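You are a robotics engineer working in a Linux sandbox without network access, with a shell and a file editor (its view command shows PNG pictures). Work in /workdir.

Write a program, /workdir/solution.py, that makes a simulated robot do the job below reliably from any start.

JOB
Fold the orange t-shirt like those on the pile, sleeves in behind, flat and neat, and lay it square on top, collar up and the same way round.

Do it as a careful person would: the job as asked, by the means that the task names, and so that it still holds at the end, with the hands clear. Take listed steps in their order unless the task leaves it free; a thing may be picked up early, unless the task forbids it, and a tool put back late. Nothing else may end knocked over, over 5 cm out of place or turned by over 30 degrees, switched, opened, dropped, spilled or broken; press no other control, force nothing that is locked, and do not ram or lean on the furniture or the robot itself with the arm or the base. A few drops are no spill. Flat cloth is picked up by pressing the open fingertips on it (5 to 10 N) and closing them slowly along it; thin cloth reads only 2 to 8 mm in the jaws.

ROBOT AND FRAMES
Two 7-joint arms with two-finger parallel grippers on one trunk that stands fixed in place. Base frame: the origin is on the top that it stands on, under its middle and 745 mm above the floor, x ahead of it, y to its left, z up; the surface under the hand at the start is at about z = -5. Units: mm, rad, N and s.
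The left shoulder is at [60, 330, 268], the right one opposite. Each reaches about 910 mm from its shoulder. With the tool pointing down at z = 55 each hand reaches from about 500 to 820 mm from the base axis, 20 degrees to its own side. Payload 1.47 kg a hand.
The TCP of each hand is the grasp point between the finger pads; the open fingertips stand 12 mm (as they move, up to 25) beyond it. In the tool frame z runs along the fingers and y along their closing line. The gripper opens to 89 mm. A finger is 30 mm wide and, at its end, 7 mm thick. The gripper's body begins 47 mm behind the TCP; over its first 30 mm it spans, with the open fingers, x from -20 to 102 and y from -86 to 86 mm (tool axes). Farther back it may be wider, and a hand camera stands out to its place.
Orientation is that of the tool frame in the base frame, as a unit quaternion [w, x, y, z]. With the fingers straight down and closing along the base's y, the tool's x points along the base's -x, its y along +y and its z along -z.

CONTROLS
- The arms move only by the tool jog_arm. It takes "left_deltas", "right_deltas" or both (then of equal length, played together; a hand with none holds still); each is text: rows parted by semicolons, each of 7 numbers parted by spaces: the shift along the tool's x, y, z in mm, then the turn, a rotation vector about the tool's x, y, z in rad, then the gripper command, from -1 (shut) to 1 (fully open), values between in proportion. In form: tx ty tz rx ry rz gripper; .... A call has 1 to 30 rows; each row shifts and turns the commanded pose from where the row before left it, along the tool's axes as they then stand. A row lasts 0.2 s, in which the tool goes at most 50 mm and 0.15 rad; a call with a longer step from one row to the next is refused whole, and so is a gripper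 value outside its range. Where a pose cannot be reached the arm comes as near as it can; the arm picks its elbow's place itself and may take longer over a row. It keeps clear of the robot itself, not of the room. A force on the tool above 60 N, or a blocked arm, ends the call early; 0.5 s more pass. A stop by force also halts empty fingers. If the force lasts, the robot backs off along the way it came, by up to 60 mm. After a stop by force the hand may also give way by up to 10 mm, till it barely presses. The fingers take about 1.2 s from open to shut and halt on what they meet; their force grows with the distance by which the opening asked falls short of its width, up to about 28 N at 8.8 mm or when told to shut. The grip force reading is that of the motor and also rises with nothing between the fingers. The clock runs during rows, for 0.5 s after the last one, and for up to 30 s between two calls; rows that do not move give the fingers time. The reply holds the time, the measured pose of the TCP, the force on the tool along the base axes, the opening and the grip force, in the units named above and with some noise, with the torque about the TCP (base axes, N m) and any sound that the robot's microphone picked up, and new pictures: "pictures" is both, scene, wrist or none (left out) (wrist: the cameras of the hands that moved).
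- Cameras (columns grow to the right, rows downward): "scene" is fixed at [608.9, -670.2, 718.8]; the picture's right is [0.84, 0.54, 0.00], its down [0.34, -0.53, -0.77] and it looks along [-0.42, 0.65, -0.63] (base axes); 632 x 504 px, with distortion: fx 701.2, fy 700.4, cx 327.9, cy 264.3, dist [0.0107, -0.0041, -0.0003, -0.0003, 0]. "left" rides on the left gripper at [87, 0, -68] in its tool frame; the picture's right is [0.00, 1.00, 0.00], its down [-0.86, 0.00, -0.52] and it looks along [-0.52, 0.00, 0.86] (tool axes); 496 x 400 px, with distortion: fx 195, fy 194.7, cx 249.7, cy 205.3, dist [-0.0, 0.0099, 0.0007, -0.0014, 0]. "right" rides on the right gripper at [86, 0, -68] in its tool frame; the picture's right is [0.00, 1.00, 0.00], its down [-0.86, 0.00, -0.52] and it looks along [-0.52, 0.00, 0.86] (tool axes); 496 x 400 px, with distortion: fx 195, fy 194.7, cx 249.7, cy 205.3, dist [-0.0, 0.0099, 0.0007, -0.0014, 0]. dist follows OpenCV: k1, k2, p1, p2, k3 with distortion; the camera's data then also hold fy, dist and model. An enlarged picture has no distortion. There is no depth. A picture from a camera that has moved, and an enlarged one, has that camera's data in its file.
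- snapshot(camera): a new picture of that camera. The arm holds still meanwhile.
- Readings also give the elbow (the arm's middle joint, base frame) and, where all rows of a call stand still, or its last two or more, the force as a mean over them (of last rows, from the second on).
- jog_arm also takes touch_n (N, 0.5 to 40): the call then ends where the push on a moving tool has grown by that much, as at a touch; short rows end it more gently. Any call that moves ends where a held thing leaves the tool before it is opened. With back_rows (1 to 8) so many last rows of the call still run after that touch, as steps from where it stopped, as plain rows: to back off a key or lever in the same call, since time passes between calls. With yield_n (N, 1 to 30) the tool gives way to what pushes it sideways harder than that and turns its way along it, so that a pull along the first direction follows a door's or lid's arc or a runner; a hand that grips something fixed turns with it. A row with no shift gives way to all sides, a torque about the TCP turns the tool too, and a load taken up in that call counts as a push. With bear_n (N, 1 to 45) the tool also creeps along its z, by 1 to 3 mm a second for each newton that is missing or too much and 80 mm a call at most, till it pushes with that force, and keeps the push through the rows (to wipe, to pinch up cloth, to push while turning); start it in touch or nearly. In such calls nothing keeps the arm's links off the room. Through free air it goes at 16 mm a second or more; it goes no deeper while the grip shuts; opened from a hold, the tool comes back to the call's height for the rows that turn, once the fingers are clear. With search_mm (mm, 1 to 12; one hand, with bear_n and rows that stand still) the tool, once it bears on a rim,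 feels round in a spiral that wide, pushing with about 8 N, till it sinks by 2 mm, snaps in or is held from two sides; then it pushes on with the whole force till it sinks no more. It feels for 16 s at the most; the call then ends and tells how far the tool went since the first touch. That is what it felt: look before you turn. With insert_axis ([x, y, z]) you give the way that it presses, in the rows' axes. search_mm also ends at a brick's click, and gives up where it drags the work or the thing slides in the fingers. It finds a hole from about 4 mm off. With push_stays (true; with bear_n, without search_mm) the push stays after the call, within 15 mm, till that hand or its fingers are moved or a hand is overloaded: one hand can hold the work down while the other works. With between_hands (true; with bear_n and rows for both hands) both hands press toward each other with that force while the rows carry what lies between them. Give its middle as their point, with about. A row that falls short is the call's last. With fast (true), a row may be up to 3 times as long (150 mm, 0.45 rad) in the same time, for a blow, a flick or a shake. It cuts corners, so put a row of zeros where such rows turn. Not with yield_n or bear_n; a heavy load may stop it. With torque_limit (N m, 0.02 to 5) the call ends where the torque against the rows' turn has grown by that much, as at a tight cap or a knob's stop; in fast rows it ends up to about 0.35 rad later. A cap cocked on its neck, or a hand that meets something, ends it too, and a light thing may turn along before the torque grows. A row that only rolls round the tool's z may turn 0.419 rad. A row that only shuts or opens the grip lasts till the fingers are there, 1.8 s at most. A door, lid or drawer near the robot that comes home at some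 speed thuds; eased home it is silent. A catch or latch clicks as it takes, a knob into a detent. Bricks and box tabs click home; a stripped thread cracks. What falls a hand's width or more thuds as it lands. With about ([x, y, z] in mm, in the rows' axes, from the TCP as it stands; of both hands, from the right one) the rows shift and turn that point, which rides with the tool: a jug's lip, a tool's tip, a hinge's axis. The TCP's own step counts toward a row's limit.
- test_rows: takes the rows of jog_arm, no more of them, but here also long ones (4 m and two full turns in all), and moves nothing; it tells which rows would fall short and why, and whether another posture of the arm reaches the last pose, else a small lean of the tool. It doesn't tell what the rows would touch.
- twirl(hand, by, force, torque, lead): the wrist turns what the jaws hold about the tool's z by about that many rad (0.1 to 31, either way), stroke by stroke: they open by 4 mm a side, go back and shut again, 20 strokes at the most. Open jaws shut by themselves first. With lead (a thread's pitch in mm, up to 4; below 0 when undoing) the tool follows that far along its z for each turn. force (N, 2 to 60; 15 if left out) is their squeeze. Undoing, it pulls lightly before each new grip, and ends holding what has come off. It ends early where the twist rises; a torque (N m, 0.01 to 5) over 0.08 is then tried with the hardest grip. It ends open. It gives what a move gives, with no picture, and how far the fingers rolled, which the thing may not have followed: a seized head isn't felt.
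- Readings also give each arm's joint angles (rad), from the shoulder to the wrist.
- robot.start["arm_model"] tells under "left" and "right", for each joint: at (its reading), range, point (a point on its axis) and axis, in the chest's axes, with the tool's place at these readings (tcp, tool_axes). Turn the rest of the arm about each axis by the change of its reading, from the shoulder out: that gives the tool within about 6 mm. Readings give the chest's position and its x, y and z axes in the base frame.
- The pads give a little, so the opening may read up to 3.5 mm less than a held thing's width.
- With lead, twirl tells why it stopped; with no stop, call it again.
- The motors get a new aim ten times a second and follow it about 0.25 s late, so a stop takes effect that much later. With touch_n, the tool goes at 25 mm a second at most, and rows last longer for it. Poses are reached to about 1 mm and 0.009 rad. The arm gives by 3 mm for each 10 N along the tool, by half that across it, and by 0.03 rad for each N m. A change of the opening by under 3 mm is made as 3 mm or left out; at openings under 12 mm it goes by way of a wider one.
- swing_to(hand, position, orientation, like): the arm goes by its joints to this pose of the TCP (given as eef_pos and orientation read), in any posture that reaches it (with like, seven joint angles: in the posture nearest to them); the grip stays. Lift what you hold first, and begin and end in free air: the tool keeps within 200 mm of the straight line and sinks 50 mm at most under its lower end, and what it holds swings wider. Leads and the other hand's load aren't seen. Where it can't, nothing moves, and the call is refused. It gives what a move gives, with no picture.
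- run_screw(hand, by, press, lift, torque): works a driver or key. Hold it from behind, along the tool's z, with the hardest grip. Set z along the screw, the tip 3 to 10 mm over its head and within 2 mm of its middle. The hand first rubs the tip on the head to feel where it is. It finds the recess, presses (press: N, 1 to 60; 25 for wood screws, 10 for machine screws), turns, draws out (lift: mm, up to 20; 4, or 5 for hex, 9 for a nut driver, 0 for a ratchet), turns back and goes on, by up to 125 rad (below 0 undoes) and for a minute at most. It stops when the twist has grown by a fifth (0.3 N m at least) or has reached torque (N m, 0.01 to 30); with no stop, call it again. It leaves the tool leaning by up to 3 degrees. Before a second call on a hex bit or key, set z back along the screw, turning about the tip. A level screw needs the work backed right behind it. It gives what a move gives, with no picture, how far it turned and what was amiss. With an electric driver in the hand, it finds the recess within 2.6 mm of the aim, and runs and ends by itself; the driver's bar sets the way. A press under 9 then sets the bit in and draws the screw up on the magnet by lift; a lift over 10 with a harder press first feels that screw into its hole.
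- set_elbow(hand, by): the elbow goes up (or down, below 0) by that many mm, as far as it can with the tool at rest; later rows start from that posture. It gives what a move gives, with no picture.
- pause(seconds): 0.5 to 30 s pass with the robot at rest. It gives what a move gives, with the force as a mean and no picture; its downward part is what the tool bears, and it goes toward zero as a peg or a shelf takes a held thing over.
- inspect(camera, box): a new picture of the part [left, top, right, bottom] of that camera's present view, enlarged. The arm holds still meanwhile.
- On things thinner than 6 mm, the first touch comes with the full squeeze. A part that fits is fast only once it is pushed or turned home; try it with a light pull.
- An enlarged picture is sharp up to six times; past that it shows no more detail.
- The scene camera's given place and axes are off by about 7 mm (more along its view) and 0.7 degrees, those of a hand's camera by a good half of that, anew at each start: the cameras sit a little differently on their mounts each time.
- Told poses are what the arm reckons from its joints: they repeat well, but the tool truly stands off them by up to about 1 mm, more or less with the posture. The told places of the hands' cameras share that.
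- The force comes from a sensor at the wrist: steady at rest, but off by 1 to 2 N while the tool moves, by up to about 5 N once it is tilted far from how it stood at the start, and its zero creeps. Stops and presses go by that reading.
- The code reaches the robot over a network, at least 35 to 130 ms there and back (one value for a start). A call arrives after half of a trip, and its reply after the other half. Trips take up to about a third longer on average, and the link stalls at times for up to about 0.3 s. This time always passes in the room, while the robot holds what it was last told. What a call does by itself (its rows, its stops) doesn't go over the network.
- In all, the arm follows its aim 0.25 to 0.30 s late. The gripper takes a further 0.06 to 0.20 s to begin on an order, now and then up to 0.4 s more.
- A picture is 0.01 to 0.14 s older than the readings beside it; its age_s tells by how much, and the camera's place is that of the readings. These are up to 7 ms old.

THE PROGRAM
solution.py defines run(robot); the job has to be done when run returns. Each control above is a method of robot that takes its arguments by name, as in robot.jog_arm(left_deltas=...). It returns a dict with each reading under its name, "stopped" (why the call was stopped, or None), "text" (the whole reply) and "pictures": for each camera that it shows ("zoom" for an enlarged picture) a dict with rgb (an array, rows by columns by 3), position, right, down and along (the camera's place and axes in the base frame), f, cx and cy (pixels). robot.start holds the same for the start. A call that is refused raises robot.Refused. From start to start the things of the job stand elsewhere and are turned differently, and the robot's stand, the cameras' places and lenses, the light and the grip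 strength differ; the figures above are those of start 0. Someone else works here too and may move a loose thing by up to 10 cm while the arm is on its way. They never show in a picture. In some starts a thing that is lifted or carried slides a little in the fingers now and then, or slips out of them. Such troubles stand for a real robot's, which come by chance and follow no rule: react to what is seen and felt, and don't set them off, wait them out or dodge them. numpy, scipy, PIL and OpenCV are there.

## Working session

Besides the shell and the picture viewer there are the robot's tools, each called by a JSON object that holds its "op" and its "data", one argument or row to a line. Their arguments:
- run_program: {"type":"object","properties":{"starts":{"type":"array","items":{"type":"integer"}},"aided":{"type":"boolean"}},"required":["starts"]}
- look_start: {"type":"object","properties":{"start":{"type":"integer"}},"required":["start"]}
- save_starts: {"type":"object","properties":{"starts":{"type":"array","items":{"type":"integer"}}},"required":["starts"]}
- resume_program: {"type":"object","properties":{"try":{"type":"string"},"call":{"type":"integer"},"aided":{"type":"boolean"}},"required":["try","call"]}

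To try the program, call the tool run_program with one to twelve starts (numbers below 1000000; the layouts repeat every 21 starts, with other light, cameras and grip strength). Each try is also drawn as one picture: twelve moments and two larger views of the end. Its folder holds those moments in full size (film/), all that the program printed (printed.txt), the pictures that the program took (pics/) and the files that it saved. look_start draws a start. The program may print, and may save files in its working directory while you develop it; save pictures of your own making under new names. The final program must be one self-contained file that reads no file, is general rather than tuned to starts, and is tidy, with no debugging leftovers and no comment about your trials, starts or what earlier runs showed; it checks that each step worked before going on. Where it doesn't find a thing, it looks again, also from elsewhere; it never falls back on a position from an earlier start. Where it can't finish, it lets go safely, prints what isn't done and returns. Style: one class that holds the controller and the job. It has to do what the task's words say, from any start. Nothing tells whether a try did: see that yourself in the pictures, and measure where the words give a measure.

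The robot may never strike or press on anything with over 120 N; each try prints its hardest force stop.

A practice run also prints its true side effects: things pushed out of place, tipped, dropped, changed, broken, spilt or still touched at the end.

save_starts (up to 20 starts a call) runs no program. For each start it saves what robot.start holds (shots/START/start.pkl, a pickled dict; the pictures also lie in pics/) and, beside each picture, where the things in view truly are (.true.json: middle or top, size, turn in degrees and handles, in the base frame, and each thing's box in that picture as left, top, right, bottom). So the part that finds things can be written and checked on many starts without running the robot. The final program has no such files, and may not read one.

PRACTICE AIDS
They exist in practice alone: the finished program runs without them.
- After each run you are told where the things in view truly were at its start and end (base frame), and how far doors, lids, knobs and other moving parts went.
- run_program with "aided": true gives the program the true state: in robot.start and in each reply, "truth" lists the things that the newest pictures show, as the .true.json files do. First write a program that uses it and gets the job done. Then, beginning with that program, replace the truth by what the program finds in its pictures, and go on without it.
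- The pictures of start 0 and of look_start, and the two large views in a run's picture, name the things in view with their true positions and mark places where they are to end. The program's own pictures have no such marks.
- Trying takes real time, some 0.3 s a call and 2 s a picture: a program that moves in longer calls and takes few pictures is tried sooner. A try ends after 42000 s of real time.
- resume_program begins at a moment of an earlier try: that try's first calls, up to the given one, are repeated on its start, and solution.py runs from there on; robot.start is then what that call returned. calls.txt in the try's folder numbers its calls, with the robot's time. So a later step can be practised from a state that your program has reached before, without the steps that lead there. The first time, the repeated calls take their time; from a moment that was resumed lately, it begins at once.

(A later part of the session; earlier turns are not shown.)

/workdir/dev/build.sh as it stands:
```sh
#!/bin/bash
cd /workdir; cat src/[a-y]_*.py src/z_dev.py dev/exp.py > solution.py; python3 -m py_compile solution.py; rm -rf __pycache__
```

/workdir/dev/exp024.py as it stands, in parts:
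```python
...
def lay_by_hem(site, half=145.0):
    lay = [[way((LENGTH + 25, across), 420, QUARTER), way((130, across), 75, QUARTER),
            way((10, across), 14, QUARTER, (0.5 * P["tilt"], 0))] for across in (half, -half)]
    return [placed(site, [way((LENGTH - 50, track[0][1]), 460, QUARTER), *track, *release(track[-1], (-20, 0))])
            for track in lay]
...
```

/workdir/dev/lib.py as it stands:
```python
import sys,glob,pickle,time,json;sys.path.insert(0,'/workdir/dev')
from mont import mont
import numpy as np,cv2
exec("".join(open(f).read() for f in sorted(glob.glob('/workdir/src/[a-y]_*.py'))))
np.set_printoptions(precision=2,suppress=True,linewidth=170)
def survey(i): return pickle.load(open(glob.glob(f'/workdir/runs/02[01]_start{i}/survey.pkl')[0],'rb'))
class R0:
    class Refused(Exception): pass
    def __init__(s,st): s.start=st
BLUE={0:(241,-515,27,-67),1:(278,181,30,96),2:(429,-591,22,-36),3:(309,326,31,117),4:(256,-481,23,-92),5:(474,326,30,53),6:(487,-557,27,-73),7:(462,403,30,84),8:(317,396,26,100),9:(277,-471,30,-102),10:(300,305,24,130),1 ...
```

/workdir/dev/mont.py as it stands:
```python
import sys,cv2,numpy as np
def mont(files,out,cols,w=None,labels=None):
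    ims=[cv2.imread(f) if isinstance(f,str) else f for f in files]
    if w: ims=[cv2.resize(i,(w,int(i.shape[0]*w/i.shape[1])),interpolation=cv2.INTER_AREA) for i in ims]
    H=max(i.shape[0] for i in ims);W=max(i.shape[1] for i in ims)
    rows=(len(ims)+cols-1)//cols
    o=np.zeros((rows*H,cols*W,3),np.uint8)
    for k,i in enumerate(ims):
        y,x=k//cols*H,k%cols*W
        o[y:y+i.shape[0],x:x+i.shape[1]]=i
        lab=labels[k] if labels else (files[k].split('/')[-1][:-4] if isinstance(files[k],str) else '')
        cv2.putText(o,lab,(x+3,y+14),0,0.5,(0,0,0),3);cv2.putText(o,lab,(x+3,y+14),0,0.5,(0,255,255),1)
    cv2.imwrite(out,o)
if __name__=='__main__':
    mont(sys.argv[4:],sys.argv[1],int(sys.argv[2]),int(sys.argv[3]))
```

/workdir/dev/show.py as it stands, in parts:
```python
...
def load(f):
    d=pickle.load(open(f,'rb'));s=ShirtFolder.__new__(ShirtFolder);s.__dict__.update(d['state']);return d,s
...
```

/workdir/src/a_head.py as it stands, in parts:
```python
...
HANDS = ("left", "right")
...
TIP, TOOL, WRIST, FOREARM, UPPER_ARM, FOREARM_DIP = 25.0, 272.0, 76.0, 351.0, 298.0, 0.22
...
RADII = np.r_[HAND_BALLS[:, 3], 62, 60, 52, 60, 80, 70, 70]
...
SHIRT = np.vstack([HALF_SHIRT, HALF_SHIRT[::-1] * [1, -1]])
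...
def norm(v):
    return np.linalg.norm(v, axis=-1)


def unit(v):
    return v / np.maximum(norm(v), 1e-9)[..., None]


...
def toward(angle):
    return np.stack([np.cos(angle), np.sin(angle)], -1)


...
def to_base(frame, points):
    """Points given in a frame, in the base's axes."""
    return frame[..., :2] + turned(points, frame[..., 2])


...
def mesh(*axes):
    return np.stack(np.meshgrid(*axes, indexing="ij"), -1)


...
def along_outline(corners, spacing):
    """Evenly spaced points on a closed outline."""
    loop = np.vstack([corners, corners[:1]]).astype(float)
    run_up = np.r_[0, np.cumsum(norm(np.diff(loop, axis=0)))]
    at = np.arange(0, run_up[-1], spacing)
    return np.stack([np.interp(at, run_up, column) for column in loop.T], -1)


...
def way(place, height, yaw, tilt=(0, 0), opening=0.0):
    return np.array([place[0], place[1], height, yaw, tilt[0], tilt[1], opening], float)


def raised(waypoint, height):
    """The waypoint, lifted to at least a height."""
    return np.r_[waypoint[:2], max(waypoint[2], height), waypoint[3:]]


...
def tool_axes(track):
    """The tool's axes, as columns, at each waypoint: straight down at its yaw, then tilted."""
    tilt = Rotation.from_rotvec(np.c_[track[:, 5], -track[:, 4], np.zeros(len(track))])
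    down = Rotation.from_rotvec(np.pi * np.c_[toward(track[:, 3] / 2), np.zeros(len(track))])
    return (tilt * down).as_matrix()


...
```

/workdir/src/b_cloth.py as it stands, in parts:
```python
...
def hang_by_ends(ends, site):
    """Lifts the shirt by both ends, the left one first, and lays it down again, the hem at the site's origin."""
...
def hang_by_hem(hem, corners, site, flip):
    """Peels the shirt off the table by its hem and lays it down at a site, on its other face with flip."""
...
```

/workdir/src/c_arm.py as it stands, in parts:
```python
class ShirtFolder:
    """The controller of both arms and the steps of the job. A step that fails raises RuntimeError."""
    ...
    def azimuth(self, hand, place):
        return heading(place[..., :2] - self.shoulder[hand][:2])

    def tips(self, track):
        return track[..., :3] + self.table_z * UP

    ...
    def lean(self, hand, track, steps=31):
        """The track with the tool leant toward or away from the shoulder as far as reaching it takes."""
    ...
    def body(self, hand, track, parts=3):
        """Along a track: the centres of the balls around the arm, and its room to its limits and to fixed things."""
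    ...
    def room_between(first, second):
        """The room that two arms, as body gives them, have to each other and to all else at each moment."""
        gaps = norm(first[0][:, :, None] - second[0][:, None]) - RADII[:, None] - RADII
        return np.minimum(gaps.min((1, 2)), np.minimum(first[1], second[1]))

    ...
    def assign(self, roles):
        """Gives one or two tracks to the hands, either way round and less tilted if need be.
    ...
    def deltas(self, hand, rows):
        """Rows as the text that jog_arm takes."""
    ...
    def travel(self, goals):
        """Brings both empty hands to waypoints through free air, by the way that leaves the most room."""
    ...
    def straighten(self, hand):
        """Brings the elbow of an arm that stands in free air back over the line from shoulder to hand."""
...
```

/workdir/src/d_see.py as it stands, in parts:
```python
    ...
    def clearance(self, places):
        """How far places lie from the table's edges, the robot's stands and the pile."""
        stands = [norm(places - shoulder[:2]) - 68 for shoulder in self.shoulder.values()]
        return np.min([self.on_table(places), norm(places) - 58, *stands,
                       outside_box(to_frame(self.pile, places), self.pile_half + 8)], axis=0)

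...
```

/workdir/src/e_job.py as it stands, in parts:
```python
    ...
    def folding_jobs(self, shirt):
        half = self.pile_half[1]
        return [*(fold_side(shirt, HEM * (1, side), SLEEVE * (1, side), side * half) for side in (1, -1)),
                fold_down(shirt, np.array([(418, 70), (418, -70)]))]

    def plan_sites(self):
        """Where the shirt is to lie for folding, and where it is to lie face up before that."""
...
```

```bash
cd /workdir && cat runs/03[789]*/log.txt runs/040*/log.txt | grep -e LOOK -e RESULT -e '#68' -e FAIL -e STOP | cut -c1-200;  python3 dev/show.py '037*/1,038*/1,039*/1,040*/1' 5 390 150
```

```text
#68 [78s t=197.0]   move<resumed<run  388 167 436 o=88.7 F=0 -0 0 j3=0.1 j5=0.0 j7=-0.1 | 399 -8 151 o=7.9 F=0 1 -1 j3=0.1 j5=0.5 j7=0.3
#71 [132s t=None] LOOK 10_resumed z=-8.5 own=[[475, -53, 1], [469, -121, 3], [386, -156, 1], [364, -35, 4]] neck=[509, -99, -6] open=0.29 top=31.0
#71 [132s t=None] RESULT [ 2. 12.] -0.6 [108. 104.]
#75 [161s t=None] LOOK 11_resumed z=-8.5 own=[[475, -53, 1], [470, -121, 2], [385, -154, 1], [364, -35, 4]] neck=[510, -98, -6] open=0.29 top=30.0
#75 [161s t=None] RESULT [ 1. 12.] -0.7 [109. 104.]
#68 [73s t=197.9]   move<resumed<run  388 167 437 o=88.7 F=0 -0 0 j3=0.1 j5=0.0 j7=-0.1 | 400 -12 149 o=5.9 F=0 1 -1 j3=0.0 j5=0.9 j7=-0.1
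#71 [127s t=None] LOOK 10_resumed z=-8.5 own=[[475, -51, 1], [478, -125, 4], [389, -144, 3], [365, -34, 4]] neck=[509, -96, -6] open=0.29 top=31.0
#71 [127s t=None] RESULT [ 2. 13.] -0.9 [109. 103.]
#68 [77s t=197.9]   move<resumed<run  388 167 437 o=88.7 F=0 -0 0 j3=0.1 j5=0.0 j7=-0.1 | 400 -6 151 o=7.2 F=-0 0 -1 j3=0.1 j5=0.5 j7=0.3
#71 [127s t=None] LOOK 10_resumed z=-8.5 own=[[474, -75, 1], [478, -153, 4], [390, -177, 2], [362, -65, 4]] neck=[511, -129, -6] open=0.3 top=34.0
#71 [127s t=None] RESULT [  4. -19.] 0.8 [108. 107.]
#68 [76s t=198.0]   move<resumed<run  330 330 436 o=88.7 F=0 -0 0 j3=-0.1 j5=-0.0 j7=-0.0 | 400 0 152 o=6.5 F=0 0 -1 j3=0.1 j5=-0.0 j7=0.8
#71 [121s t=None] LOOK 10_resumed z=-8.5 own=[[446, 49, 2], [497, 1, 6], [390, -190, 3], [358, -24, 4]] neck=[497, -117, -2] open=0.38 top=37.0
#73 [123s t=None] LOOK 11_resumed z=-8.5 own=[[446, 49, 2], [497, 1, 6], [390, -190, 3], [358, -24, 4]] neck=[497, -117, -2] open=0.38 top=37.0
#73 [123s t=None] RESULT [18. 19.] -42.4 [136. 127.]
```

View /workdir/dev/m.png

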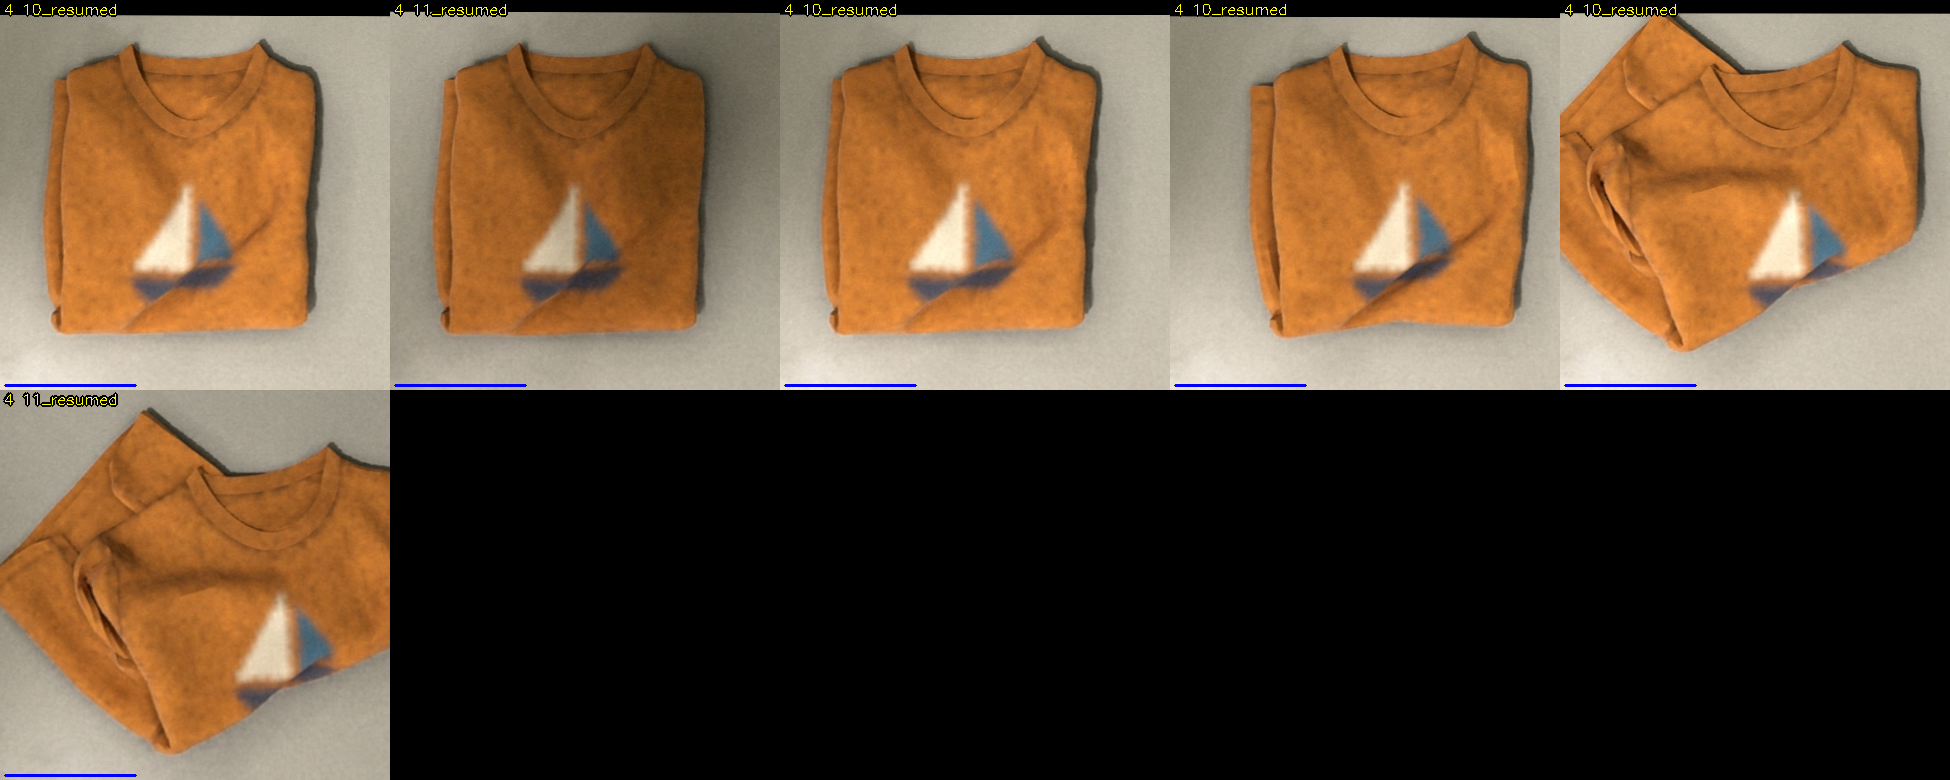

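```bash
cd /workdir && cat > dev/plan.py <<'EOF'
import sys,os;os.environ['OMP_NUM_THREADS']=os.environ['OPENBLAS_NUM_THREADS']='1';sys.path.insert(0,'/workdir/dev')
from lib import *
def room(i):
    s=ShirtFolder.__new__(ShirtFolder);s.__dict__.update(pickle.load(open('/workdir/runs/rooms.pkl','rb'))[i])
    s.pile=np.r_[BLUE[i][:2],np.radians(BLUE[i][3]+90)];s.pile_half=np.array([110,90.]);return s
def canvas(s):
    im=np.full((280,400,3),255,np.uint8)
    def px(p): p=np.asarray(p);return np.c_[(800-p[:,1])/4,(880-p[:,0])/4].astype(np.int32)
    P=mesh(880-4*np.arange(280.),800-4*np.arange(400.));im[s.clearance(P)<0]=190
    im[(s.walls[:,2]-P@s.walls[:,:2].T).min(-1)<0]=(90,140,90)
    def draw(p,c,closed=True): cv2.polylines(im,[px(p)],closed,c,1,cv2.LINE_AA)
    draw(to_base(s.pile,[(0,0),(110,0)]),(255,0,0))
    return im,draw
def one(i):
    s=room(i);t0=time.time()
    up,down=s.plan_sites();im,draw=canvas(s)
    draw(to_base(down,SHIRT),(0,120,255));draw(to_base(up,[(0,160),(290,220),(290,-220),(0,-160)]),(200,0,200));draw(s.heap,(0,0,0))
    ends=np.array([(290, 205), (290, -205)])
    print(i,down.round(1),'clear',round(s.clearance(to_base(down,along_outline(SHIRT,10))).min()),[round(s.assign(j)[0]) for j in [lay_by_hem(down),*s.folding_jobs(down)]],'up',[round(s.assign(j)[0]) for j in (hang_by_ends(to_base(up,ends),up),hang_by_hem(up,to_base(up,[(0,159),(0,-159)]),down,True))],round(time.time()-t0,1),flush=True)
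    return im
if __name__=='__main__':
  import multiprocessing as mp
  L=list(map(int,sys.argv[1:])) or range(20)
  mont(mp.Pool(2).map(one,L,1),'/workdir/dev/m.png',5,labels=list(map(str,L)))
EOF
python3 dev/plan.py
```

```text
1 [100.  -60.   -0.6] clear 2 [5, 15, -10, -15] up [0, 4] 3.3
0 [ 500.  -200.     2.2] clear 63 [36, 25, 29, 13] up [24, 36] 5.6
2 [ 220.  -240.     0.8] clear 72 [-5, 9, 9, 6] up [17, -5] 6.7
3 [ 60.  -40.   -0.6] clear 8 [2, -21, -28, -22] up [-8, -28] 6.5
4 [500.  200.   -2.2] clear 63 [36, 36, 24, 13] up [36, 36] 5.4
5 [120.  220.   -0.8] clear 20 [-7, -7, -10, -39] up [-20, -7] 7.0
6 [ 200.  -240.     0.8] clear 80 [5, 11, 16, -3] up [19, 5] 5.4
7 [120.  220.   -0.6] clear 32 [-26, -14, -27, -28] up [-8, -28] 6.0
8 [ 80.  -40.   -0.6] clear 22 [1, -6, -8, -22] up [0, 0] 5.2
9 [500.  200.   -2.2] clear 63 [36, 35, 25, 13] up [24, 33] 5.1
10 [100.  -20.   -0.2] clear 35 [-10, 2, 0, -16] up [-8, -6] 4.3
12 [ 100.  -100.    -0.6] clear -16 [-9, 15, -29, -24] up [-28, -28] 5.3
11 [420. 300.  -2.] clear 23 [12, 16, 9, -1] up [2, 16] 5.5
14 [100.  240.   -0.8] clear 18 [-11, -27, -20, -31] up [-16, -10] 3.7
13 [100.  -40.   -0.6] clear 33 [0, 11, -8, -17] up [5, -1] 5.8
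15 [140. 260.  -1.] clear 34 [-16, -18, -28, -38] up [-12, -15] 3.5
16 [180.  220.   -0.8] clear 65 [16, 16, -1, 9] up [21, 16] 6.3
18 [240.  220.   -0.2] clear 46 [1, 24, 16, 16] up [24, 1] 2.4
17 [160.  20.   0.] clear 37 [-7, 16, 16, -12] up [-8, -6] 7.2
19 [100.  -80.   -0.6] clear -16 [8, 15, -15, -22] up [-19, -6] 6.1
```

View /workdir/dev/m.png

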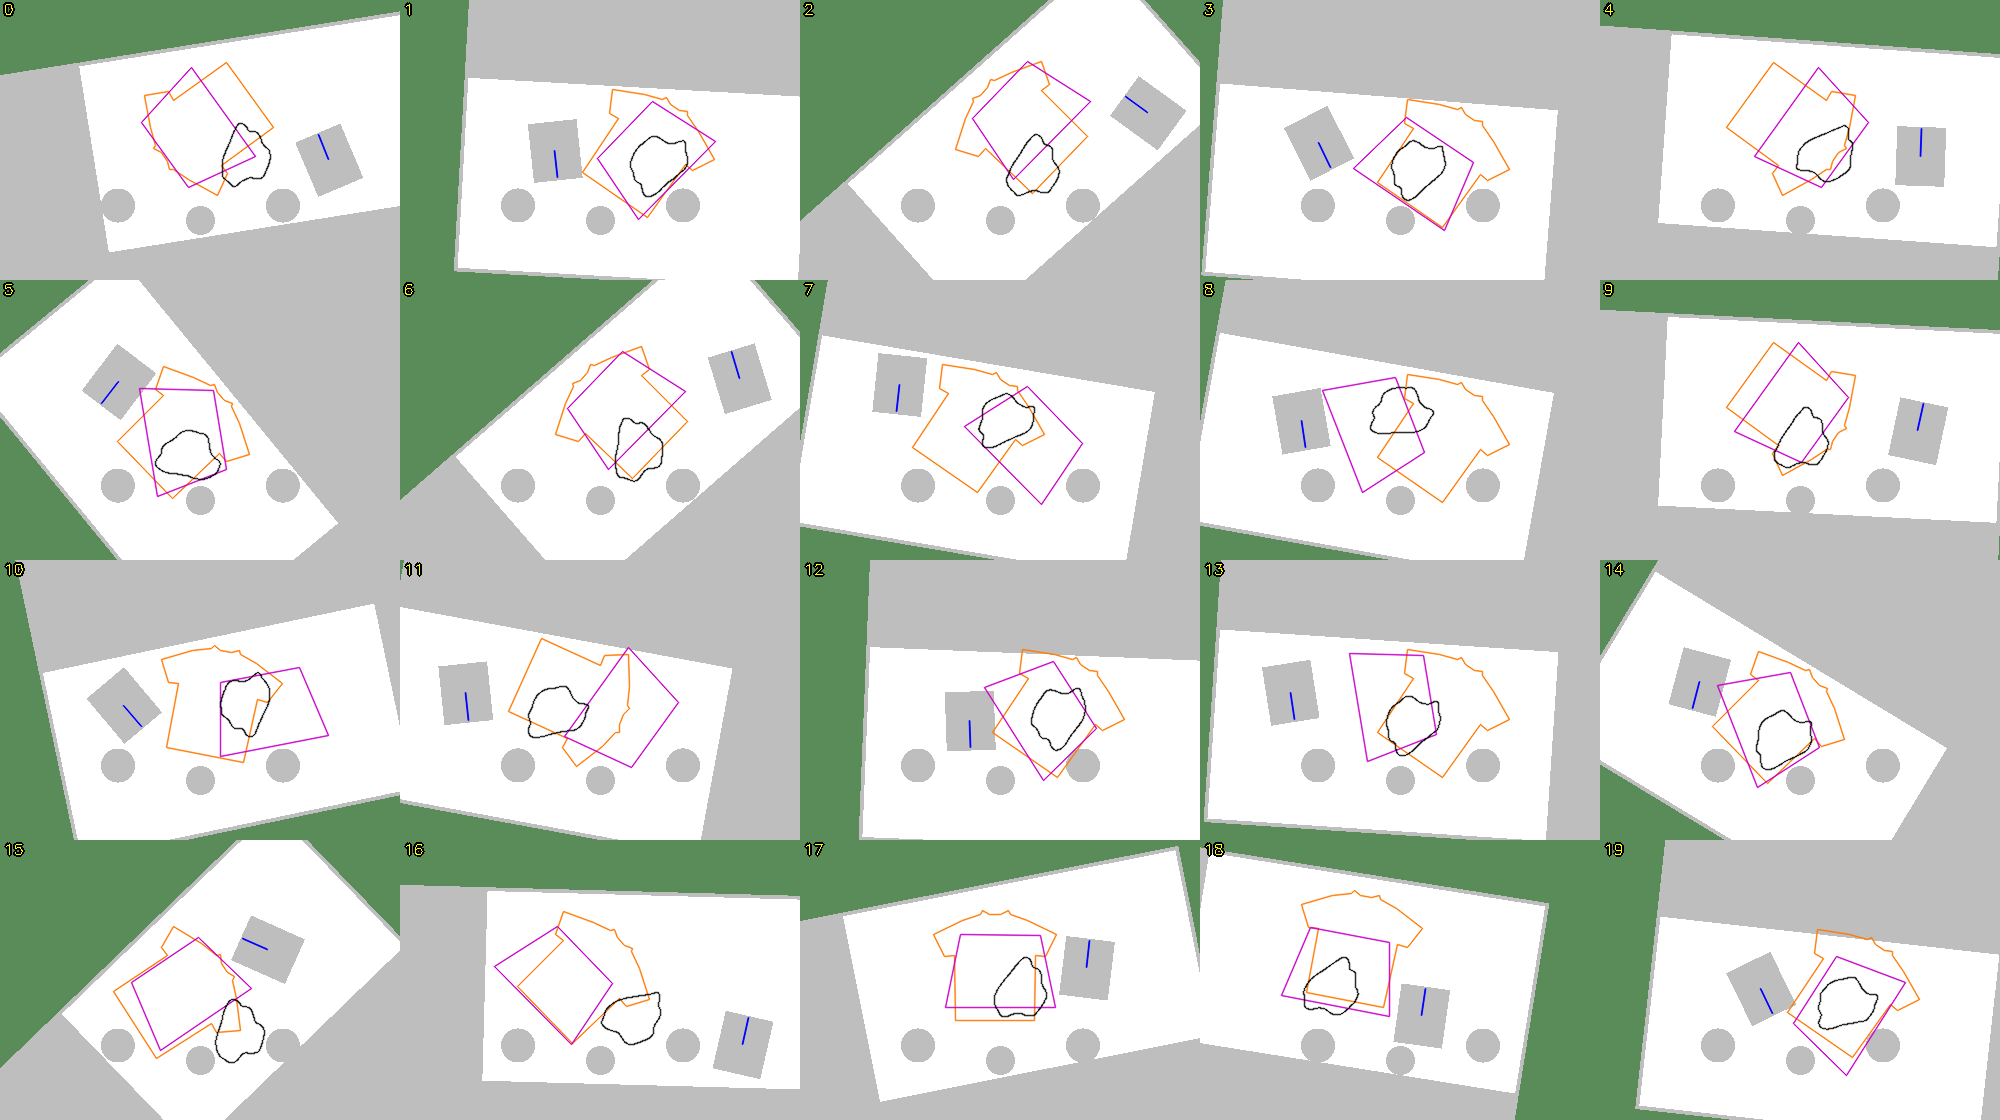

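```bash
cd /workdir && cat dev/why.py; head -12 runs/024_start4/log.txt | cut -c1-600; python3 - <<'EOF'
import pickle,numpy as np
np.set_printoptions(precision=2,suppress=True,linewidth=170)
s=pickle.load(open('shots/0/start.pkl','rb'))
print(s.keys());m=s['arm_model']['left']
for k,v in m.items(): print(k,np.array(v).round(2).tolist())
EOF
sed -n '/^class Kin/,/^def gap/p' dev/base.py
```

```text
import sys;sys.path.insert(0,'/workdir/dev')
from plan import *
import textwrap,re
src=open('/workdir/src/c_arm.py').read()
b=textwrap.dedent(src[src.index("    def body("):src.index("    @staticmethod\n    def room_between")]).replace("np.min(room, axis=0)","np.array(room)").replace("def body","def body_terms")
exec(b)
def why(s,roles):
    r,tr=s.assign(roles);N=['roll','strain','lean','table']+['wall']*len(s.walls)+['own','other','foot','bracket','mast','pile'];o=[];B=[]
    for h,t in tr.items():
        c,R=body_terms(s,h,t);B.append(c)
        o+=[(R[k].min(),f"{h[0]}:{N[k]}@{R[k].argmin()/3:.1f}") for k in range(len(R))]
    if len(B)==2:
        g=norm(B[0][:,:,None]-B[1][:,None])-RADII[:,None]-RADII;k=np.unravel_index(g.argmin(),g.shape);o.append((g.min(),f"arms{k[1]}-{k[2]}@{k[0]/3:.1f}"))
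    return " ".join(f"{n}={v:.0f}" for v,n in sorted(o)[:3])
if __name__=='__main__':
  for i,F in((8,(165,0,0)),(8,(120,-60,-.2)),(4,(165,0,0)),(4,(560,0,np.pi)),(8,(370,-200,1.57)),(3,(110,-100,-.6))):
    s=room(i);F=np.array(F,float);print(i,F)
    for j in [lay_by_hem(F),*s.folding_jobs(F)]:print('   ',why(s,j))
#0 [0s t=0.0] {'tilt': 1, 'sides': ({}, {}), 'down': {'y': 80}, 'slide': {'op': 56, 'i': 6}}
#0 [1s t=0.0] left hand would fall short: row 1 (row 1: the arm would meet the other arm; short by 38.0 mm and 0.0 rad; another posture of the arm reaches the last pose)
right hand would fall short: row 1 (row 1: the arm would meet the other arm; short by 19.0 mm and 0.0 rad; another posture of the arm reaches the last pose)
#0 [1s t=0.0] left hand would fall short: row 1 (row 1: the arm would meet the robot's body; short by 54.0 mm and 0.0 rad; no clear posture reaches the last pose from here; it does with the tool turned by [-0.524, 0.0, 0.0] rad about the base axes)
#0 [1s t=0.0] left hand would fall short: row 1 (row 1: joint 2, 4 at its end (1 is at the shoulder); short by 47.0 mm and 0.227 rad; no clear posture reaches the last pose from here; it does with the tool turned by [-0.14, 0.227, 0.0] rad about the base axes)
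#0 [2s t=0.0] every row is in reach
#1 [4s t=2.3]   move<survey<get_ready  382 84 470 o=88.7 F=-0 0 -0 j3=-0.0 j5=-0.0 j7=-1.9 | 433 -286 471 o=88.7 F=0 0 0 j3=-0.9 j5=-0.4 j7=-2.0
#2 [7s t=5.3]   move<survey<get_ready  383 83 470 o=88.7 F=-0 0 0 j3=0.0 j5=0.0 j7=-0.6 | 434 -287 470 o=88.7 F=0 0 0 j3=-0.7 j5=-0.2 j7=-0.9
#3 [9s t=8.3]   move<survey<get_ready  383 84 470 o=88.7 F=-0 0 0 j3=0.1 j5=0.0 j7=0.6 | 433 -287 470 o=88.7 F=0 -0 -0 j3=-0.5 j5=-0.2 j7=0.3
#4 [12s t=11.3]   move<survey<get_ready  383 83 470 o=88.7 F=-0 0 0 j3=0.2 j5=0.0 j7=1.9 | 433 -286 470 o=88.7 F=0 -0 0 j3=-0.4 j5=-0.1 j7=1.5
#5 [19s t=16.3]   move<travel<approach  426 53 50 o=0.0 F=0 -0 0 j3=0.1 j5=-0.0 j7=0.7 | 433 -287 440 o=88.7 F=0 -0 0 j3=-0.4 j5=-0.1 j7=1.5
#6 [22s t=19.5]   move<touch<get_ready STOP stopped in row 13 (left hand): the force on the tool changed by as much as was asked; the commanded pose now lies on the row's line, as far along as the tool got 425 52 17 o=0.0 F=-0 0 1 j3=0.1 j5=-0.1 j7=0.7 | 433 -287 440 o=88.7 F=0 -0 0 j3=-0.4 j5=-0.1 j7=1.5
dict_keys(['stopped', 'text', 't', 'left_eef_pos', 'left_orientation', 'left_contact_force', 'left_moment', 'left_opening', 'left_gripper_force', 'left_joint angles', 'left_elbow', 'right_eef_pos', 'right_orientation', 'right_contact_force', 'right_moment', 'right_opening', 'right_gripper_force', 'right_joint angles', 'right_elbow', 'chest position', 'chest axes', 'pictures', 'arm_model'])
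at [0.67, 0.07, 0.2, 1.75, -0.02, 1.32, -2.28]
range [[-3.05, 3.05], [-2.02, 2.06], [-3.05, 3.05], [-0.05, 3.16], [-3.05, 3.05], [-1.66, 3.11], [-3.05, 3.05]]
point [[60.0, 330.0, 0.0], [60.0, 330.0, 0.0], [76.9, 316.6, 292.2], [110.9, 276.8, 288.5], [338.7, 9.7, 279.6], [338.7, 9.7, 279.6], [388.1, -48.5, 182.9]]
axis [[0.0, 0.0, -1.0], [0.62, 0.78, 0.0], [-0.06, 0.05, -1.0], [0.76, 0.65, -0.01], [-0.63, 0.74, 0.25], [0.76, 0.65, 0.0], [-0.0, 0.0, 1.0]]
class Kin:
    def __init__(s,model,chest):
        s.at=np.array(model["at"]); s.rng=np.array(model["range"])
        s.pt=np.array(model["point"])+chest; s.ax=np.array(model["axis"]); s.ax/=np.linalg.norm(s.ax,axis=1)[:,None]
        s.tcp=np.array(model["tcp"])+chest; s.R=np.array(model["tool_axes"]).T
    def fk(s,q):
        R=np.eye(3);t=np.zeros(3);P=[];A=[]
        for i in range(7):
            P.append(R@s.pt[i]+t);A.append(R@s.ax[i])
            Q=cv2.Rodrigues(s.ax[i]*(q[i]-s.at[i]))[0]
            t=t+R@(s.pt[i]-Q@s.pt[i]);R=R@Q
        return R@s.tcp+t,R@s.R,np.array(P),np.array(A)
    def ik(s,p,R,q=None):
        p=np.array(p,float)
        az=np.arctan2(p[1]-s.pt[0][1],p[0]-s.pt[0][0])
        yaw=np.arctan2(R[1,0],R[0,0])
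        sg=np.sign(s.ax[0][2])
        if q is None: q=np.array([sg*az,-0.2,0,1.9,0,1.3,sg*((az-yaw+np.pi)%(2*np.pi)-np.pi)])
        q=np.array(q,float)
        for it in range(60):
            p0,R0,P,A=s.fk(q)
            e=np.r_[(p-p0)/300,cv2.Rodrigues(R@R0.T)[0].ravel()]
            if np.abs(e).max()<1e-3: break
            J=np.vstack([np.cross(A,p0-P).T/300,A.T]);J[:,2]*=0.0
            d=J.T@np.linalg.solve(J@J.T+1e-3*np.eye(6),e)
            q=np.clip(q+d*min(1,0.4/np.abs(d).max()),s.rng[:,0]+0.05,s.rng[:,1]-0.05)
        return q,np.abs(e).max()
def quat(R):
    q=Rot.from_matrix(R).as_quat(); return [float(q[3]),*map(float,q[:3])]
def swing(b,h,p,R):
    k=b.kin[h]; q,e=k.ik(p,R)
    return b.call("swing_to",hand=h,position=[float(v) for v in p],orientation=quat(R),like=[float(v) for v in q])
def project(pic,P):
    P=np.asarray(P,float)-pic["position"]
    z=P@pic["along"]; zz=np.maximum(z,1e-3)
    x=P@pic["right"]/zz;y=P@pic["down"]/zz
    if "dist" in pic:
        k1,k2,p1,p2,k3=pic["dist"];r=np.minimum(x*x+y*y,4)
        g=1+r*(k1+r*(k2+r*k3))
        x,y=x*g+2*p1*x*y+p2*(r+2*x*x),y*g+p1*(r+2*y*y)+2*p2*x*y
    return np.stack([np.where(z>1,pic["f"]*x+pic["cx"],-1e4),pic.get("fy",pic["f"])*y+pic["cy"]],-1)
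def ortho(pic,z,x0=-150,x1=900,y0=-900,y1=900,res=2):
    X,Y=np.meshgrid(np.arange(x1,x0,-res),np.arange(y1,y0,-res),indexing="ij")
    uv=project(pic,np.stack([X,Y,X*0+z],-1)).astype(np.float32)
    return cv2.remap(pic["rgb"],uv[...,0],uv[...,1],cv2.INTER_LINEAR)
def mk(robot):
    b=Base(robot)
    s=robot.start if "arm_model" in robot.start else pickle.load(open('/workdir/shots/0/start.pkl','rb'))
    b.kin={h:Kin(s["arm_model"][h],np.array(s["chest position"])) for h in HANDS}
    return b
def truth(r):
    for t in r.get("truth",[]):
        if t["name"].startswith("orange"): return t
def tstr(r):
    t=truth(r)
    return None if t is None else f"own={np.array(t['own_corners']).astype(int).tolist()} neck={np.array(t['neck']).astype(int).tolist()} open={t['lies_open']} top={t['top_z']}"
def aim(pos,target,up=(0,0,1)):
    """tool pose whose camera at pos looks at target; picture's top toward up"""
    a=np.array(target,float)-pos;a/=np.linalg.norm(a)
    d=-(np.array(up,float)-a*(a@up));d/=np.linalg.norm(d)
    r=np.cross(d,a)
    C=np.array([[0,1,0],[-0.857,0,-0.515],[-0.515,0,0.857]])
    R=np.array([r,d,a]).T@C
    U,_,V=np.linalg.svd(R);R=U@V
    return np.array(pos,float)-R@[87,0,-68],R
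def _log(s,m):
    l=s.last
    f=lambda v:" ".join(f"{x:.0f}" for x in v)
    sh=[x for x in l["text"].split("\n") if "out of reach" in x]
    s.lines=getattr(s,"lines",None) or open("log.txt","w")
    print(f"[{time.time()-s.t0:.0f}s t={l['t']}] {m} {l['stopped'] or ''} L={f(l['left_eef_pos'])} o={l['left_opening']} F={l['left_contact_force']} R={f(l['right_eef_pos'])} o={l['right_opening']} F={l['right_contact_force']} {sh or ''}",file=s.lines,flush=True)
Base.log=_log
def gv(mm): return mm/44.5-1
def wrap(a,c=0.0,p=np.pi): return (a-c+p/2)%p-p/2+c
def pinch(b,z0,spots,op=44,force=6,high=110,tag="pinch"):
    """spots: hand->(xy,yaw)"""
    b.move(**{h:[([*p,z0+high],tool(y),gv(op)),([*p,z0+38],)] for h,(p,y) in spots.items()})
    b.move(**{h:[(None,None,gv(op))]*3+[(None,None,-1)] for h in spots},bear_n=force); b.log(tag)
def top(b,h,c,z0,name,half=330,H=560):
    p,R=aim([c[0],c[1],H],[c[0]-90,c[1],0],up=(1,0,0))
    o="left" if h=="right" else "right"
    sg=1 if h=="left" else -1
    b.move(**{h:(p,R,1),o:([330,-sg*420,330],tool(0),1)})
    pic=b.call("snapshot",camera=h)
    uv=project(pic["pictures"][h],[[c[0]+i*half*.85,c[1]+j*half,z0] for i in(-1,1) for j in(-1,1)])
    box=np.r_[np.maximum(uv.min(0),0),np.minimum(uv.max(0),[495,399])].astype(int).tolist()
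    r=b.call("inspect",camera=h,box=box); r["z0"]=z0;r["wide"]=pic; b.save(name,r)
    b.log(name+" "+str(tstr(pic)))
    return r
HANDBALLS=np.array([[0,0,0,25],[0,45,-45,40],[0,-45,-45,40],[0,0,-100,62],[88,0,-80,32],[0,0,-165,55]],float)
def balls(k,q):
    p,R,P,A=k.fk(q)
    out=[np.c_[p+HANDBALLS[:,:3]@R.T,HANDBALLS[:,3]]]
    for a,b,r in((P[1],P[3],70),(P[3],P[5],62),(P[5],p-R[:,2]*200,58)):
        f=np.linspace(0,1,5)[:,None];out.append(np.c_[a+f*(b-a),np.full(5,r)])
    return np.vstack(out)
def gap(a,b): return (np.linalg.norm(a[:,None,:3]-b[None,:,:3],axis=2)-a[:,None,3]-b[None,:,3]).min()Traceback (most recent call last):
  File "<stdin>", line 5, in <module>
numpy._core._exceptions._UFuncOutputCastingError: Cannot cast ufunc 'multiply' output from dtype('float64') to dtype('bool') with casting rule 'same_kind'
```

```bash
cd /workdir && cp dev/exp.py dev/exp040.py && cat > dev/exp.py <<'EOF'
import re
class Exp(Dev):
    def vary(s, n): s.n = n
    def do_job(s):
        rng = np.random.default_rng(s.n)
        home = {"left": way((380, 330), 250, 0, opening=30), "right": way((380, -330), 250, 0, opening=30)}
        s.travel(home)
        for h in HANDS: s.straighten(h)
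        data = []; t0 = time.time()
        def rand(h, p, z):
            return way(p, z, s.azimuth(h, p) + rng.uniform(-2.7, 2.7), rng.normal(0, .2, 2) * (rng.random() < .7), 30)
        while time.time() - t0 < 600:
            if s.n == 0:
                c = rng.uniform((130, -380), (560, 380)); d = toward(rng.uniform(-.3, 3.44)) * rng.uniform(55, 175); z = rng.choice([10, 60, 120, 430])
                goal = {"left": rand("left", c + d, z), "right": rand("right", c - d, z)}
                away = {h: unit(unit(home[h][:2] - g[:2]) + unit(g[:2] - c)) * 45 for h, g in goal.items()}
            else:
                h = HANDS[rng.integers(2)]; p = rng.uniform((-30, -480), (260, 480))
                goal = {h: rand(h, p, rng.choice([5, 5, 40, 100, 250, 430]))}; away = {h: np.array([90., 0])}
            paths = {h: np.array([g + way(away[h] * f, 0, 0) for f in np.linspace(1, 0, 24)]) for h, g in goal.items()}
            B = [s.body(h, p[[0, -1]], 1) for h, p in paths.items()]
            if s.n == 0:
                if min(b[1].min() for b in B) < 10: continue
                r = s.room_between(*B)
            else: r = B[0][1]
            if not (r[0] > 5 and r[1] < -30): continue
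            paths = {h: s.lean(h, np.vstack([(home[h] + raised(p[0], 200)) / 2, raised(p[0], 150), p])) for h, p in paths.items()}
            try: text = s.robot.r.test_rows(**{h + "_deltas": s.deltas(h, list(zip(s.tips(p) - TIP * tool_axes(p)[:, :, 2], tool_axes(p), p[:, 6]))) for h, p in paths.items()})["text"]
            except s.robot.Refused as e: text = "REFUSED " + str(e)
            data.append((paths, text))
        pickle.dump(data, open("coll.pkl", "wb")); print(len(data))
EOF
dev/build.sh
```

```text
(no output)
```

{"op": "run_program", "data": {
  "starts": [0,4],
  "aided": true
}}

```text
start 0: the program ran to its end; ended at 96 s after 1023 calls; force stops 0; side effects: none; picture: runs/041_start0/film.png
truly, at the start (base frame, mm): orange t-shirt middle [255.0, -180.0, 21.0], its own corners (two of the hem, then the upper outer ends) [[271.0, -169.0, -3.0], [204.0, -164.0, -3.0], [162.0, -161.0, 1.0], [353.0, -169.0, -4.0]], the middle of its top edge [161.0, -114.0, -3.0], 24% lying open; folded blue t-shirt middle [241.0, -515.0, 27.0], turned -67.0 degrees; folded green t-shirt middle [249.0, -501.0, 5.0], turned -70.0 degrees
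truly, at the end (base frame, mm): orange t-shirt middle [255.0, -180.0, 21.0], its own corners (two of the hem, then the upper outer ends) [[271.0, -169.0, -3.0], [204.0, -164.0, -3.0], [162.0, -161.0, 1.0], [353.0, -169.0, -4.0]], the middle of its top edge [161.0, -114.0, -3.0], 24% lying open; folded blue t-shirt middle [241.0, -515.0, 27.0], turned -67.0 degrees; folded green t-shirt middle [249.0, -501.0, 5.0], turned -70.0 degrees
1022

start 4: the program ran to its end; ended at 105 s after 1156 calls; force stops 0; side effects: none; picture: runs/041_start4/film.png
truly, at the start (base frame, mm): orange t-shirt middle [266.0, -110.0, 18.0], its own corners (two of the hem, then the upper outer ends) [[285.0, -113.0, -7.0], [241.0, -63.0, -7.0], [212.0, -32.0, -3.0], [345.0, -170.0, -7.0]], the middle of its top edge [244.0, 3.0, -6.0], 24% lying open; folded blue t-shirt middle [256.0, -481.0, 23.0], turned -92.0 degrees; folded green t-shirt middle [267.0, -477.0, 2.0], turned -95.0 degrees
truly, at the end (base frame, mm): orange t-shirt middle [266.0, -110.0, 18.0], its own corners (two of the hem, then the upper outer ends) [[285.0, -113.0, -7.0], [241.0, -63.0, -7.0], [212.0, -32.0, -3.0], [345.0, -170.0, -7.0]], the middle of its top edge [244.0, 3.0, -6.0], 24% lying open; folded blue t-shirt middle [256.0, -481.0, 23.0], turned -92.0 degrees; folded green t-shirt middle [267.0, -477.0, 2.0], turned -95.0 degrees
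1153
```

```bash
cd /workdir && cat > dev/coll.py <<'EOF'
import sys;sys.path.insert(0,'/workdir/dev')
from why import *
import collections
s=room(0);s.table_z=-5.;s.walls=np.zeros((0,3));s.pile=None
def parse(n):
    out=[]
    for paths,text in pickle.load(open(f'/workdir/runs/041_start{n}/coll.pkl','rb')):
        m=[(int(a),b) for a,b in re.findall(r'\(row (\d+): ([^;]*);',text)]
        first=[int(x) for x in re.findall(r'fall short: rows? (\d+)',text)]
        out.append((paths,min(first)-1 if m else None,min(m)[1] if m else text[:30],text))
    return out
if __name__=='__main__':
  for n in (0,4):
    D=parse(n);print(collections.Counter(d[2] for d in D).most_common(8));print([d[3] for d in D if d[1]][1][:400])
    G=collections.defaultdict(list)
    for paths,k,reason,text in D:
        if k is not None and k<3: continue
        kk=-1 if k is None else k
        B=[body_terms(s,h,p[[kk,kk]],1) for h,p in paths.items()]
        if n==0:
            g=norm(B[0][0][0][:,None]-B[1][0][0][None])-RADII[:,None]-RADII;a=tuple(sorted(map(int,np.unravel_index(g.argmin(),g.shape))));v=g.min()
        else: a=['roll','strain','lean','table','own','other','foot','bracket','mast'][B[0][1][:,0].argmin()];v=B[0][1].min()
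        G[(a,reason[:28])].append(v)
    print('early',collections.Counter((d[1],d[2][:30]) for d in D if d[1] is not None and d[1]<3))
    for k,v in sorted(G.items()):
        if len(v)>4: print(k,len(v),np.percentile(v,[0,10,50,90,100]).round())
EOF
python3 dev/coll.py
```

```text
[('every row is in reach', 1004), ('the arm would meet the other arm', 11), ("the arm would meet the robot's body", 4), ('joint 1 at its end (1 is at the shoulder)', 3)]
left hand would fall short: row 22, 23, 24, 25, 26 (row 22: joint 1 at its end (1 is at the shoulder); short by 4.0 mm and 0.0 rad; another posture of the arm reaches the last pose)
right hand would fall short: row 24, 25, 26 (row 24: the arm would meet the other arm; short by 4.0 mm and 0.0 rad; another posture of the arm reaches the last pose)
early Counter({(1, 'the arm would meet the other a'): 5, (2, "the arm would meet the robot's"): 3, (2, 'the arm would meet the other a'): 1, (1, "the arm would meet the robot's"): 1})
((1, 1), 'every row is in reach') 24 [-50. -43. -35. -31. -30.]
((1, 2), 'every row is in reach') 40 [-54. -48. -37. -31. -30.]
((1, 5), 'every row is in reach') 110 [-57. -49. -38. -31. -30.]
((2, 2), 'every row is in reach') 28 [-54. -50. -36. -31. -30.]
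((2, 5), 'every row is in reach') 96 [-58. -52. -37. -31. -30.]
((3, 4), 'every row is in reach') 5 [-70. -66. -58. -38. -36.]
((3, 5), 'every row is in reach') 30 [-58. -47. -36. -31. -30.]
((4, 5), 'every row is in reach') 31 [-50. -45. -38. -32. -31.]
((5, 5), 'every row is in reach') 31 [-45. -41. -35. -31. -30.]
((8, 9), 'every row is in reach') 26 [-76. -66. -49. -33. -30.]
((8, 10), 'every row is in reach') 23 [-67. -59. -48. -37. -30.]
((8, 11), 'every row is in reach') 9 [-53. -50. -38. -33. -31.]
((8, 12), 'every row is in reach') 6 [-52. -43. -33. -30. -30.]
((9, 9), 'every row is in reach') 131 [-79. -63. -44. -34. -30.]
((9, 10), 'every row is in reach') 232 [-76. -63. -45. -34. -30.]
((9, 11), 'every row is in reach') 126 [-66. -54. -41. -32. -30.]
((9, 12), 'every row is in reach') 10 [-57. -50. -35. -33. -33.]
[("the arm would meet the robot's body", 571), ('the arm would meet the other arm', 302), ('every row is in reach', 280)]
right hand would fall short: row 18, 19, 20, 21, 22, 23, 24, 25, 26 (row 18: the arm would meet the other arm; short by 6.0 mm and 0.0 rad; no clear posture reaches the last pose from here)
early Counter({(1, 'the arm would meet the other a'): 100, (1, "the arm would meet the robot's"): 12, (2, "the arm would meet the robot's"): 5, (2, 'the arm would meet the other a'): 3})
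('bracket', 'every row is in reach') 80 [-57. -48. -37. -31.  64.]
('bracket', 'the arm would meet the robot') 136 [-60. -53. -35. -21.   2.]
('foot', 'the arm would meet the robot') 6 [-30. -28. -24. -18. -15.]
('lean', 'every row is in reach') 41 [65. 65. 65. 65. 65.]
('mast', 'every row is in reach') 14 [-47. -45. -37. -31. -30.]
('mast', 'the arm would meet the robot') 55 [-38. -32. -22.  -9.   0.]
('other', 'the arm would meet the other') 198 [-37. -26. -15.   2.  29.]
('other', 'the arm would meet the robot') 240 [-29. -23. -12.  -2.   9.]
('own', 'every row is in reach') 43 [10. 26. 42. 59. 63.]
('own', 'the arm would meet the robot') 105 [-84.  -5.   2.  17.  24.]
('roll', 'every row is in reach') 19 [-544. -355.  -50.  -32.   45.]
('table', 'every row is in reach') 83 [-32.  -3.  40.  59.  65.]
('table', 'the arm would meet the robot') 10 [-45. -29.  -9.   4.   5.]
```

```bash
cd /workdir && cat > dev/exp.py <<'EOF'
import re
class Exp(Dev):
    def vary(s, n): s.n = n
    def do_job(s):
        rng = np.random.default_rng(s.n)
        home = {"left": way((380, 400), 250, 0, opening=30), "right": way((380, -400), 250, 0, opening=30)}
        A, B = HANDS if s.n == 0 else HANDS[::-1]; sg = 1 if s.n == 0 else -1
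        data = []; t0 = time.time()
        def rand(h, p, z):
            return way(p, z, s.azimuth(h, p) + rng.uniform(-2.7, 2.7), rng.normal(0, .2, 2) * (rng.random() < .7), 30)
        while time.time() - t0 < 700:
            z = rng.choice([100, 100, 100, 430]); g = rand(A, rng.uniform((180, -330), (540, 330)), z)
            if s.body(A, [g])[1].min() < 10: continue
            home[B] = way(s.shoulder[B][:2] + 300 * toward(-.9 * sg), 250, 0, opening=30)
            try: s.travel({A: g, B: home[B]})
            except RuntimeError: continue
            for h in HANDS: s.straighten(h)
            fixed = s.body(A, [g, g], 1); k = 0
            for _ in range(1500):
                d = toward(-sg * rng.uniform(-.3, 3.44)); e = rand(B, g[:2] + d * rng.uniform(70, 330), z)
                away = unit(unit(home[B][:2] - e[:2]) + d) * 110
                p = np.array([e + way(away * f, 0, 0) for f in np.linspace(1, 0, 28)])
                b = s.body(B, p[[0, -1]], 1); r = s.room_between(fixed, b)
                if b[1].min() < 10 or r[0] < 5 or r[1] > -50: continue
                p = s.lean(B, np.vstack([(home[B] + p[0]) / 2, p[0] + way(.5 * away, 0, 0), p]))
                try: text = s.robot.r.test_rows(**{B + "_deltas": s.deltas(B, list(zip(s.tips(p) - TIP * tool_axes(p)[:, :, 2], tool_axes(p), p[:, 6])))})["text"]
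                except s.robot.Refused as e: text = "REFUSED " + str(e)
                data.append(({A: np.repeat([g], len(p), 0), B: p}, text)); k += 1
                if k == 12: break
        pickle.dump(data, open("coll.pkl", "wb")); print(len(data))
EOF
dev/build.sh; sed -i "s#runs/041_start{n}/coll.pkl#runs/{n}/coll.pkl#; s#for n in (0,4):#for n in sys.argv[1:]:#; s#if n==0:#if len(B)==2:#" dev/coll.py
```

```text
(no output)
```

{"op": "run_program", "data": {
  "starts": [0,4],
  "aided": true
}}

```text
start 0: the program ran to its end; ended at 442 s after 1010 calls; force stops 0; side effects: none; picture: runs/042_start0/film.png
truly, at the start (base frame, mm): orange t-shirt middle [255.0, -180.0, 21.0], its own corners (two of the hem, then the upper outer ends) [[271.0, -169.0, -3.0], [204.0, -164.0, -3.0], [162.0, -161.0, 1.0], [353.0, -169.0, -4.0]], the middle of its top edge [161.0, -114.0, -3.0], 24% lying open; folded blue t-shirt middle [241.0, -515.0, 27.0], turned -67.0 degrees; folded green t-shirt middle [249.0, -501.0, 5.0], turned -70.0 degrees
truly, at the end (base frame, mm): orange t-shirt middle [255.0, -180.0, 21.0], its own corners (two of the hem, then the upper outer ends) [[271.0, -169.0, -3.0], [204.0, -164.0, -3.0], [162.0, -161.0, 1.0], [353.0, -169.0, -4.0]], the middle of its top edge [161.0, -114.0, -3.0], 24% lying open; folded blue t-shirt middle [241.0, -515.0, 27.0], turned -67.0 degrees; folded green t-shirt middle [249.0, -501.0, 5.0], turned -70.0 degrees
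892

start 4: the program ran to its end; ended at 503 s after 981 calls; force stops 0; side effects: none; picture: runs/042_start4/film.png
truly, at the start (base frame, mm): orange t-shirt middle [266.0, -110.0, 18.0], its own corners (two of the hem, then the upper outer ends) [[285.0, -113.0, -7.0], [241.0, -63.0, -7.0], [212.0, -32.0, -3.0], [345.0, -170.0, -7.0]], the middle of its top edge [244.0, 3.0, -6.0], 24% lying open; folded blue t-shirt middle [256.0, -481.0, 23.0], turned -92.0 degrees; folded green t-shirt middle [267.0, -477.0, 2.0], turned -95.0 degrees
truly, at the end (base frame, mm): orange t-shirt middle [266.0, -110.0, 18.0], its own corners (two of the hem, then the upper outer ends) [[285.0, -113.0, -7.0], [241.0, -63.0, -7.0], [212.0, -32.0, -3.0], [345.0, -170.0, -7.0]], the middle of its top edge [244.0, 3.0, -6.0], 24% lying open; folded green t-shirt middle [267.0, -477.0, 2.0], turned -95.0 degrees; folded blue t-shirt middle [256.0, -481.0, 23.0], turned -92.0 degrees
862
```

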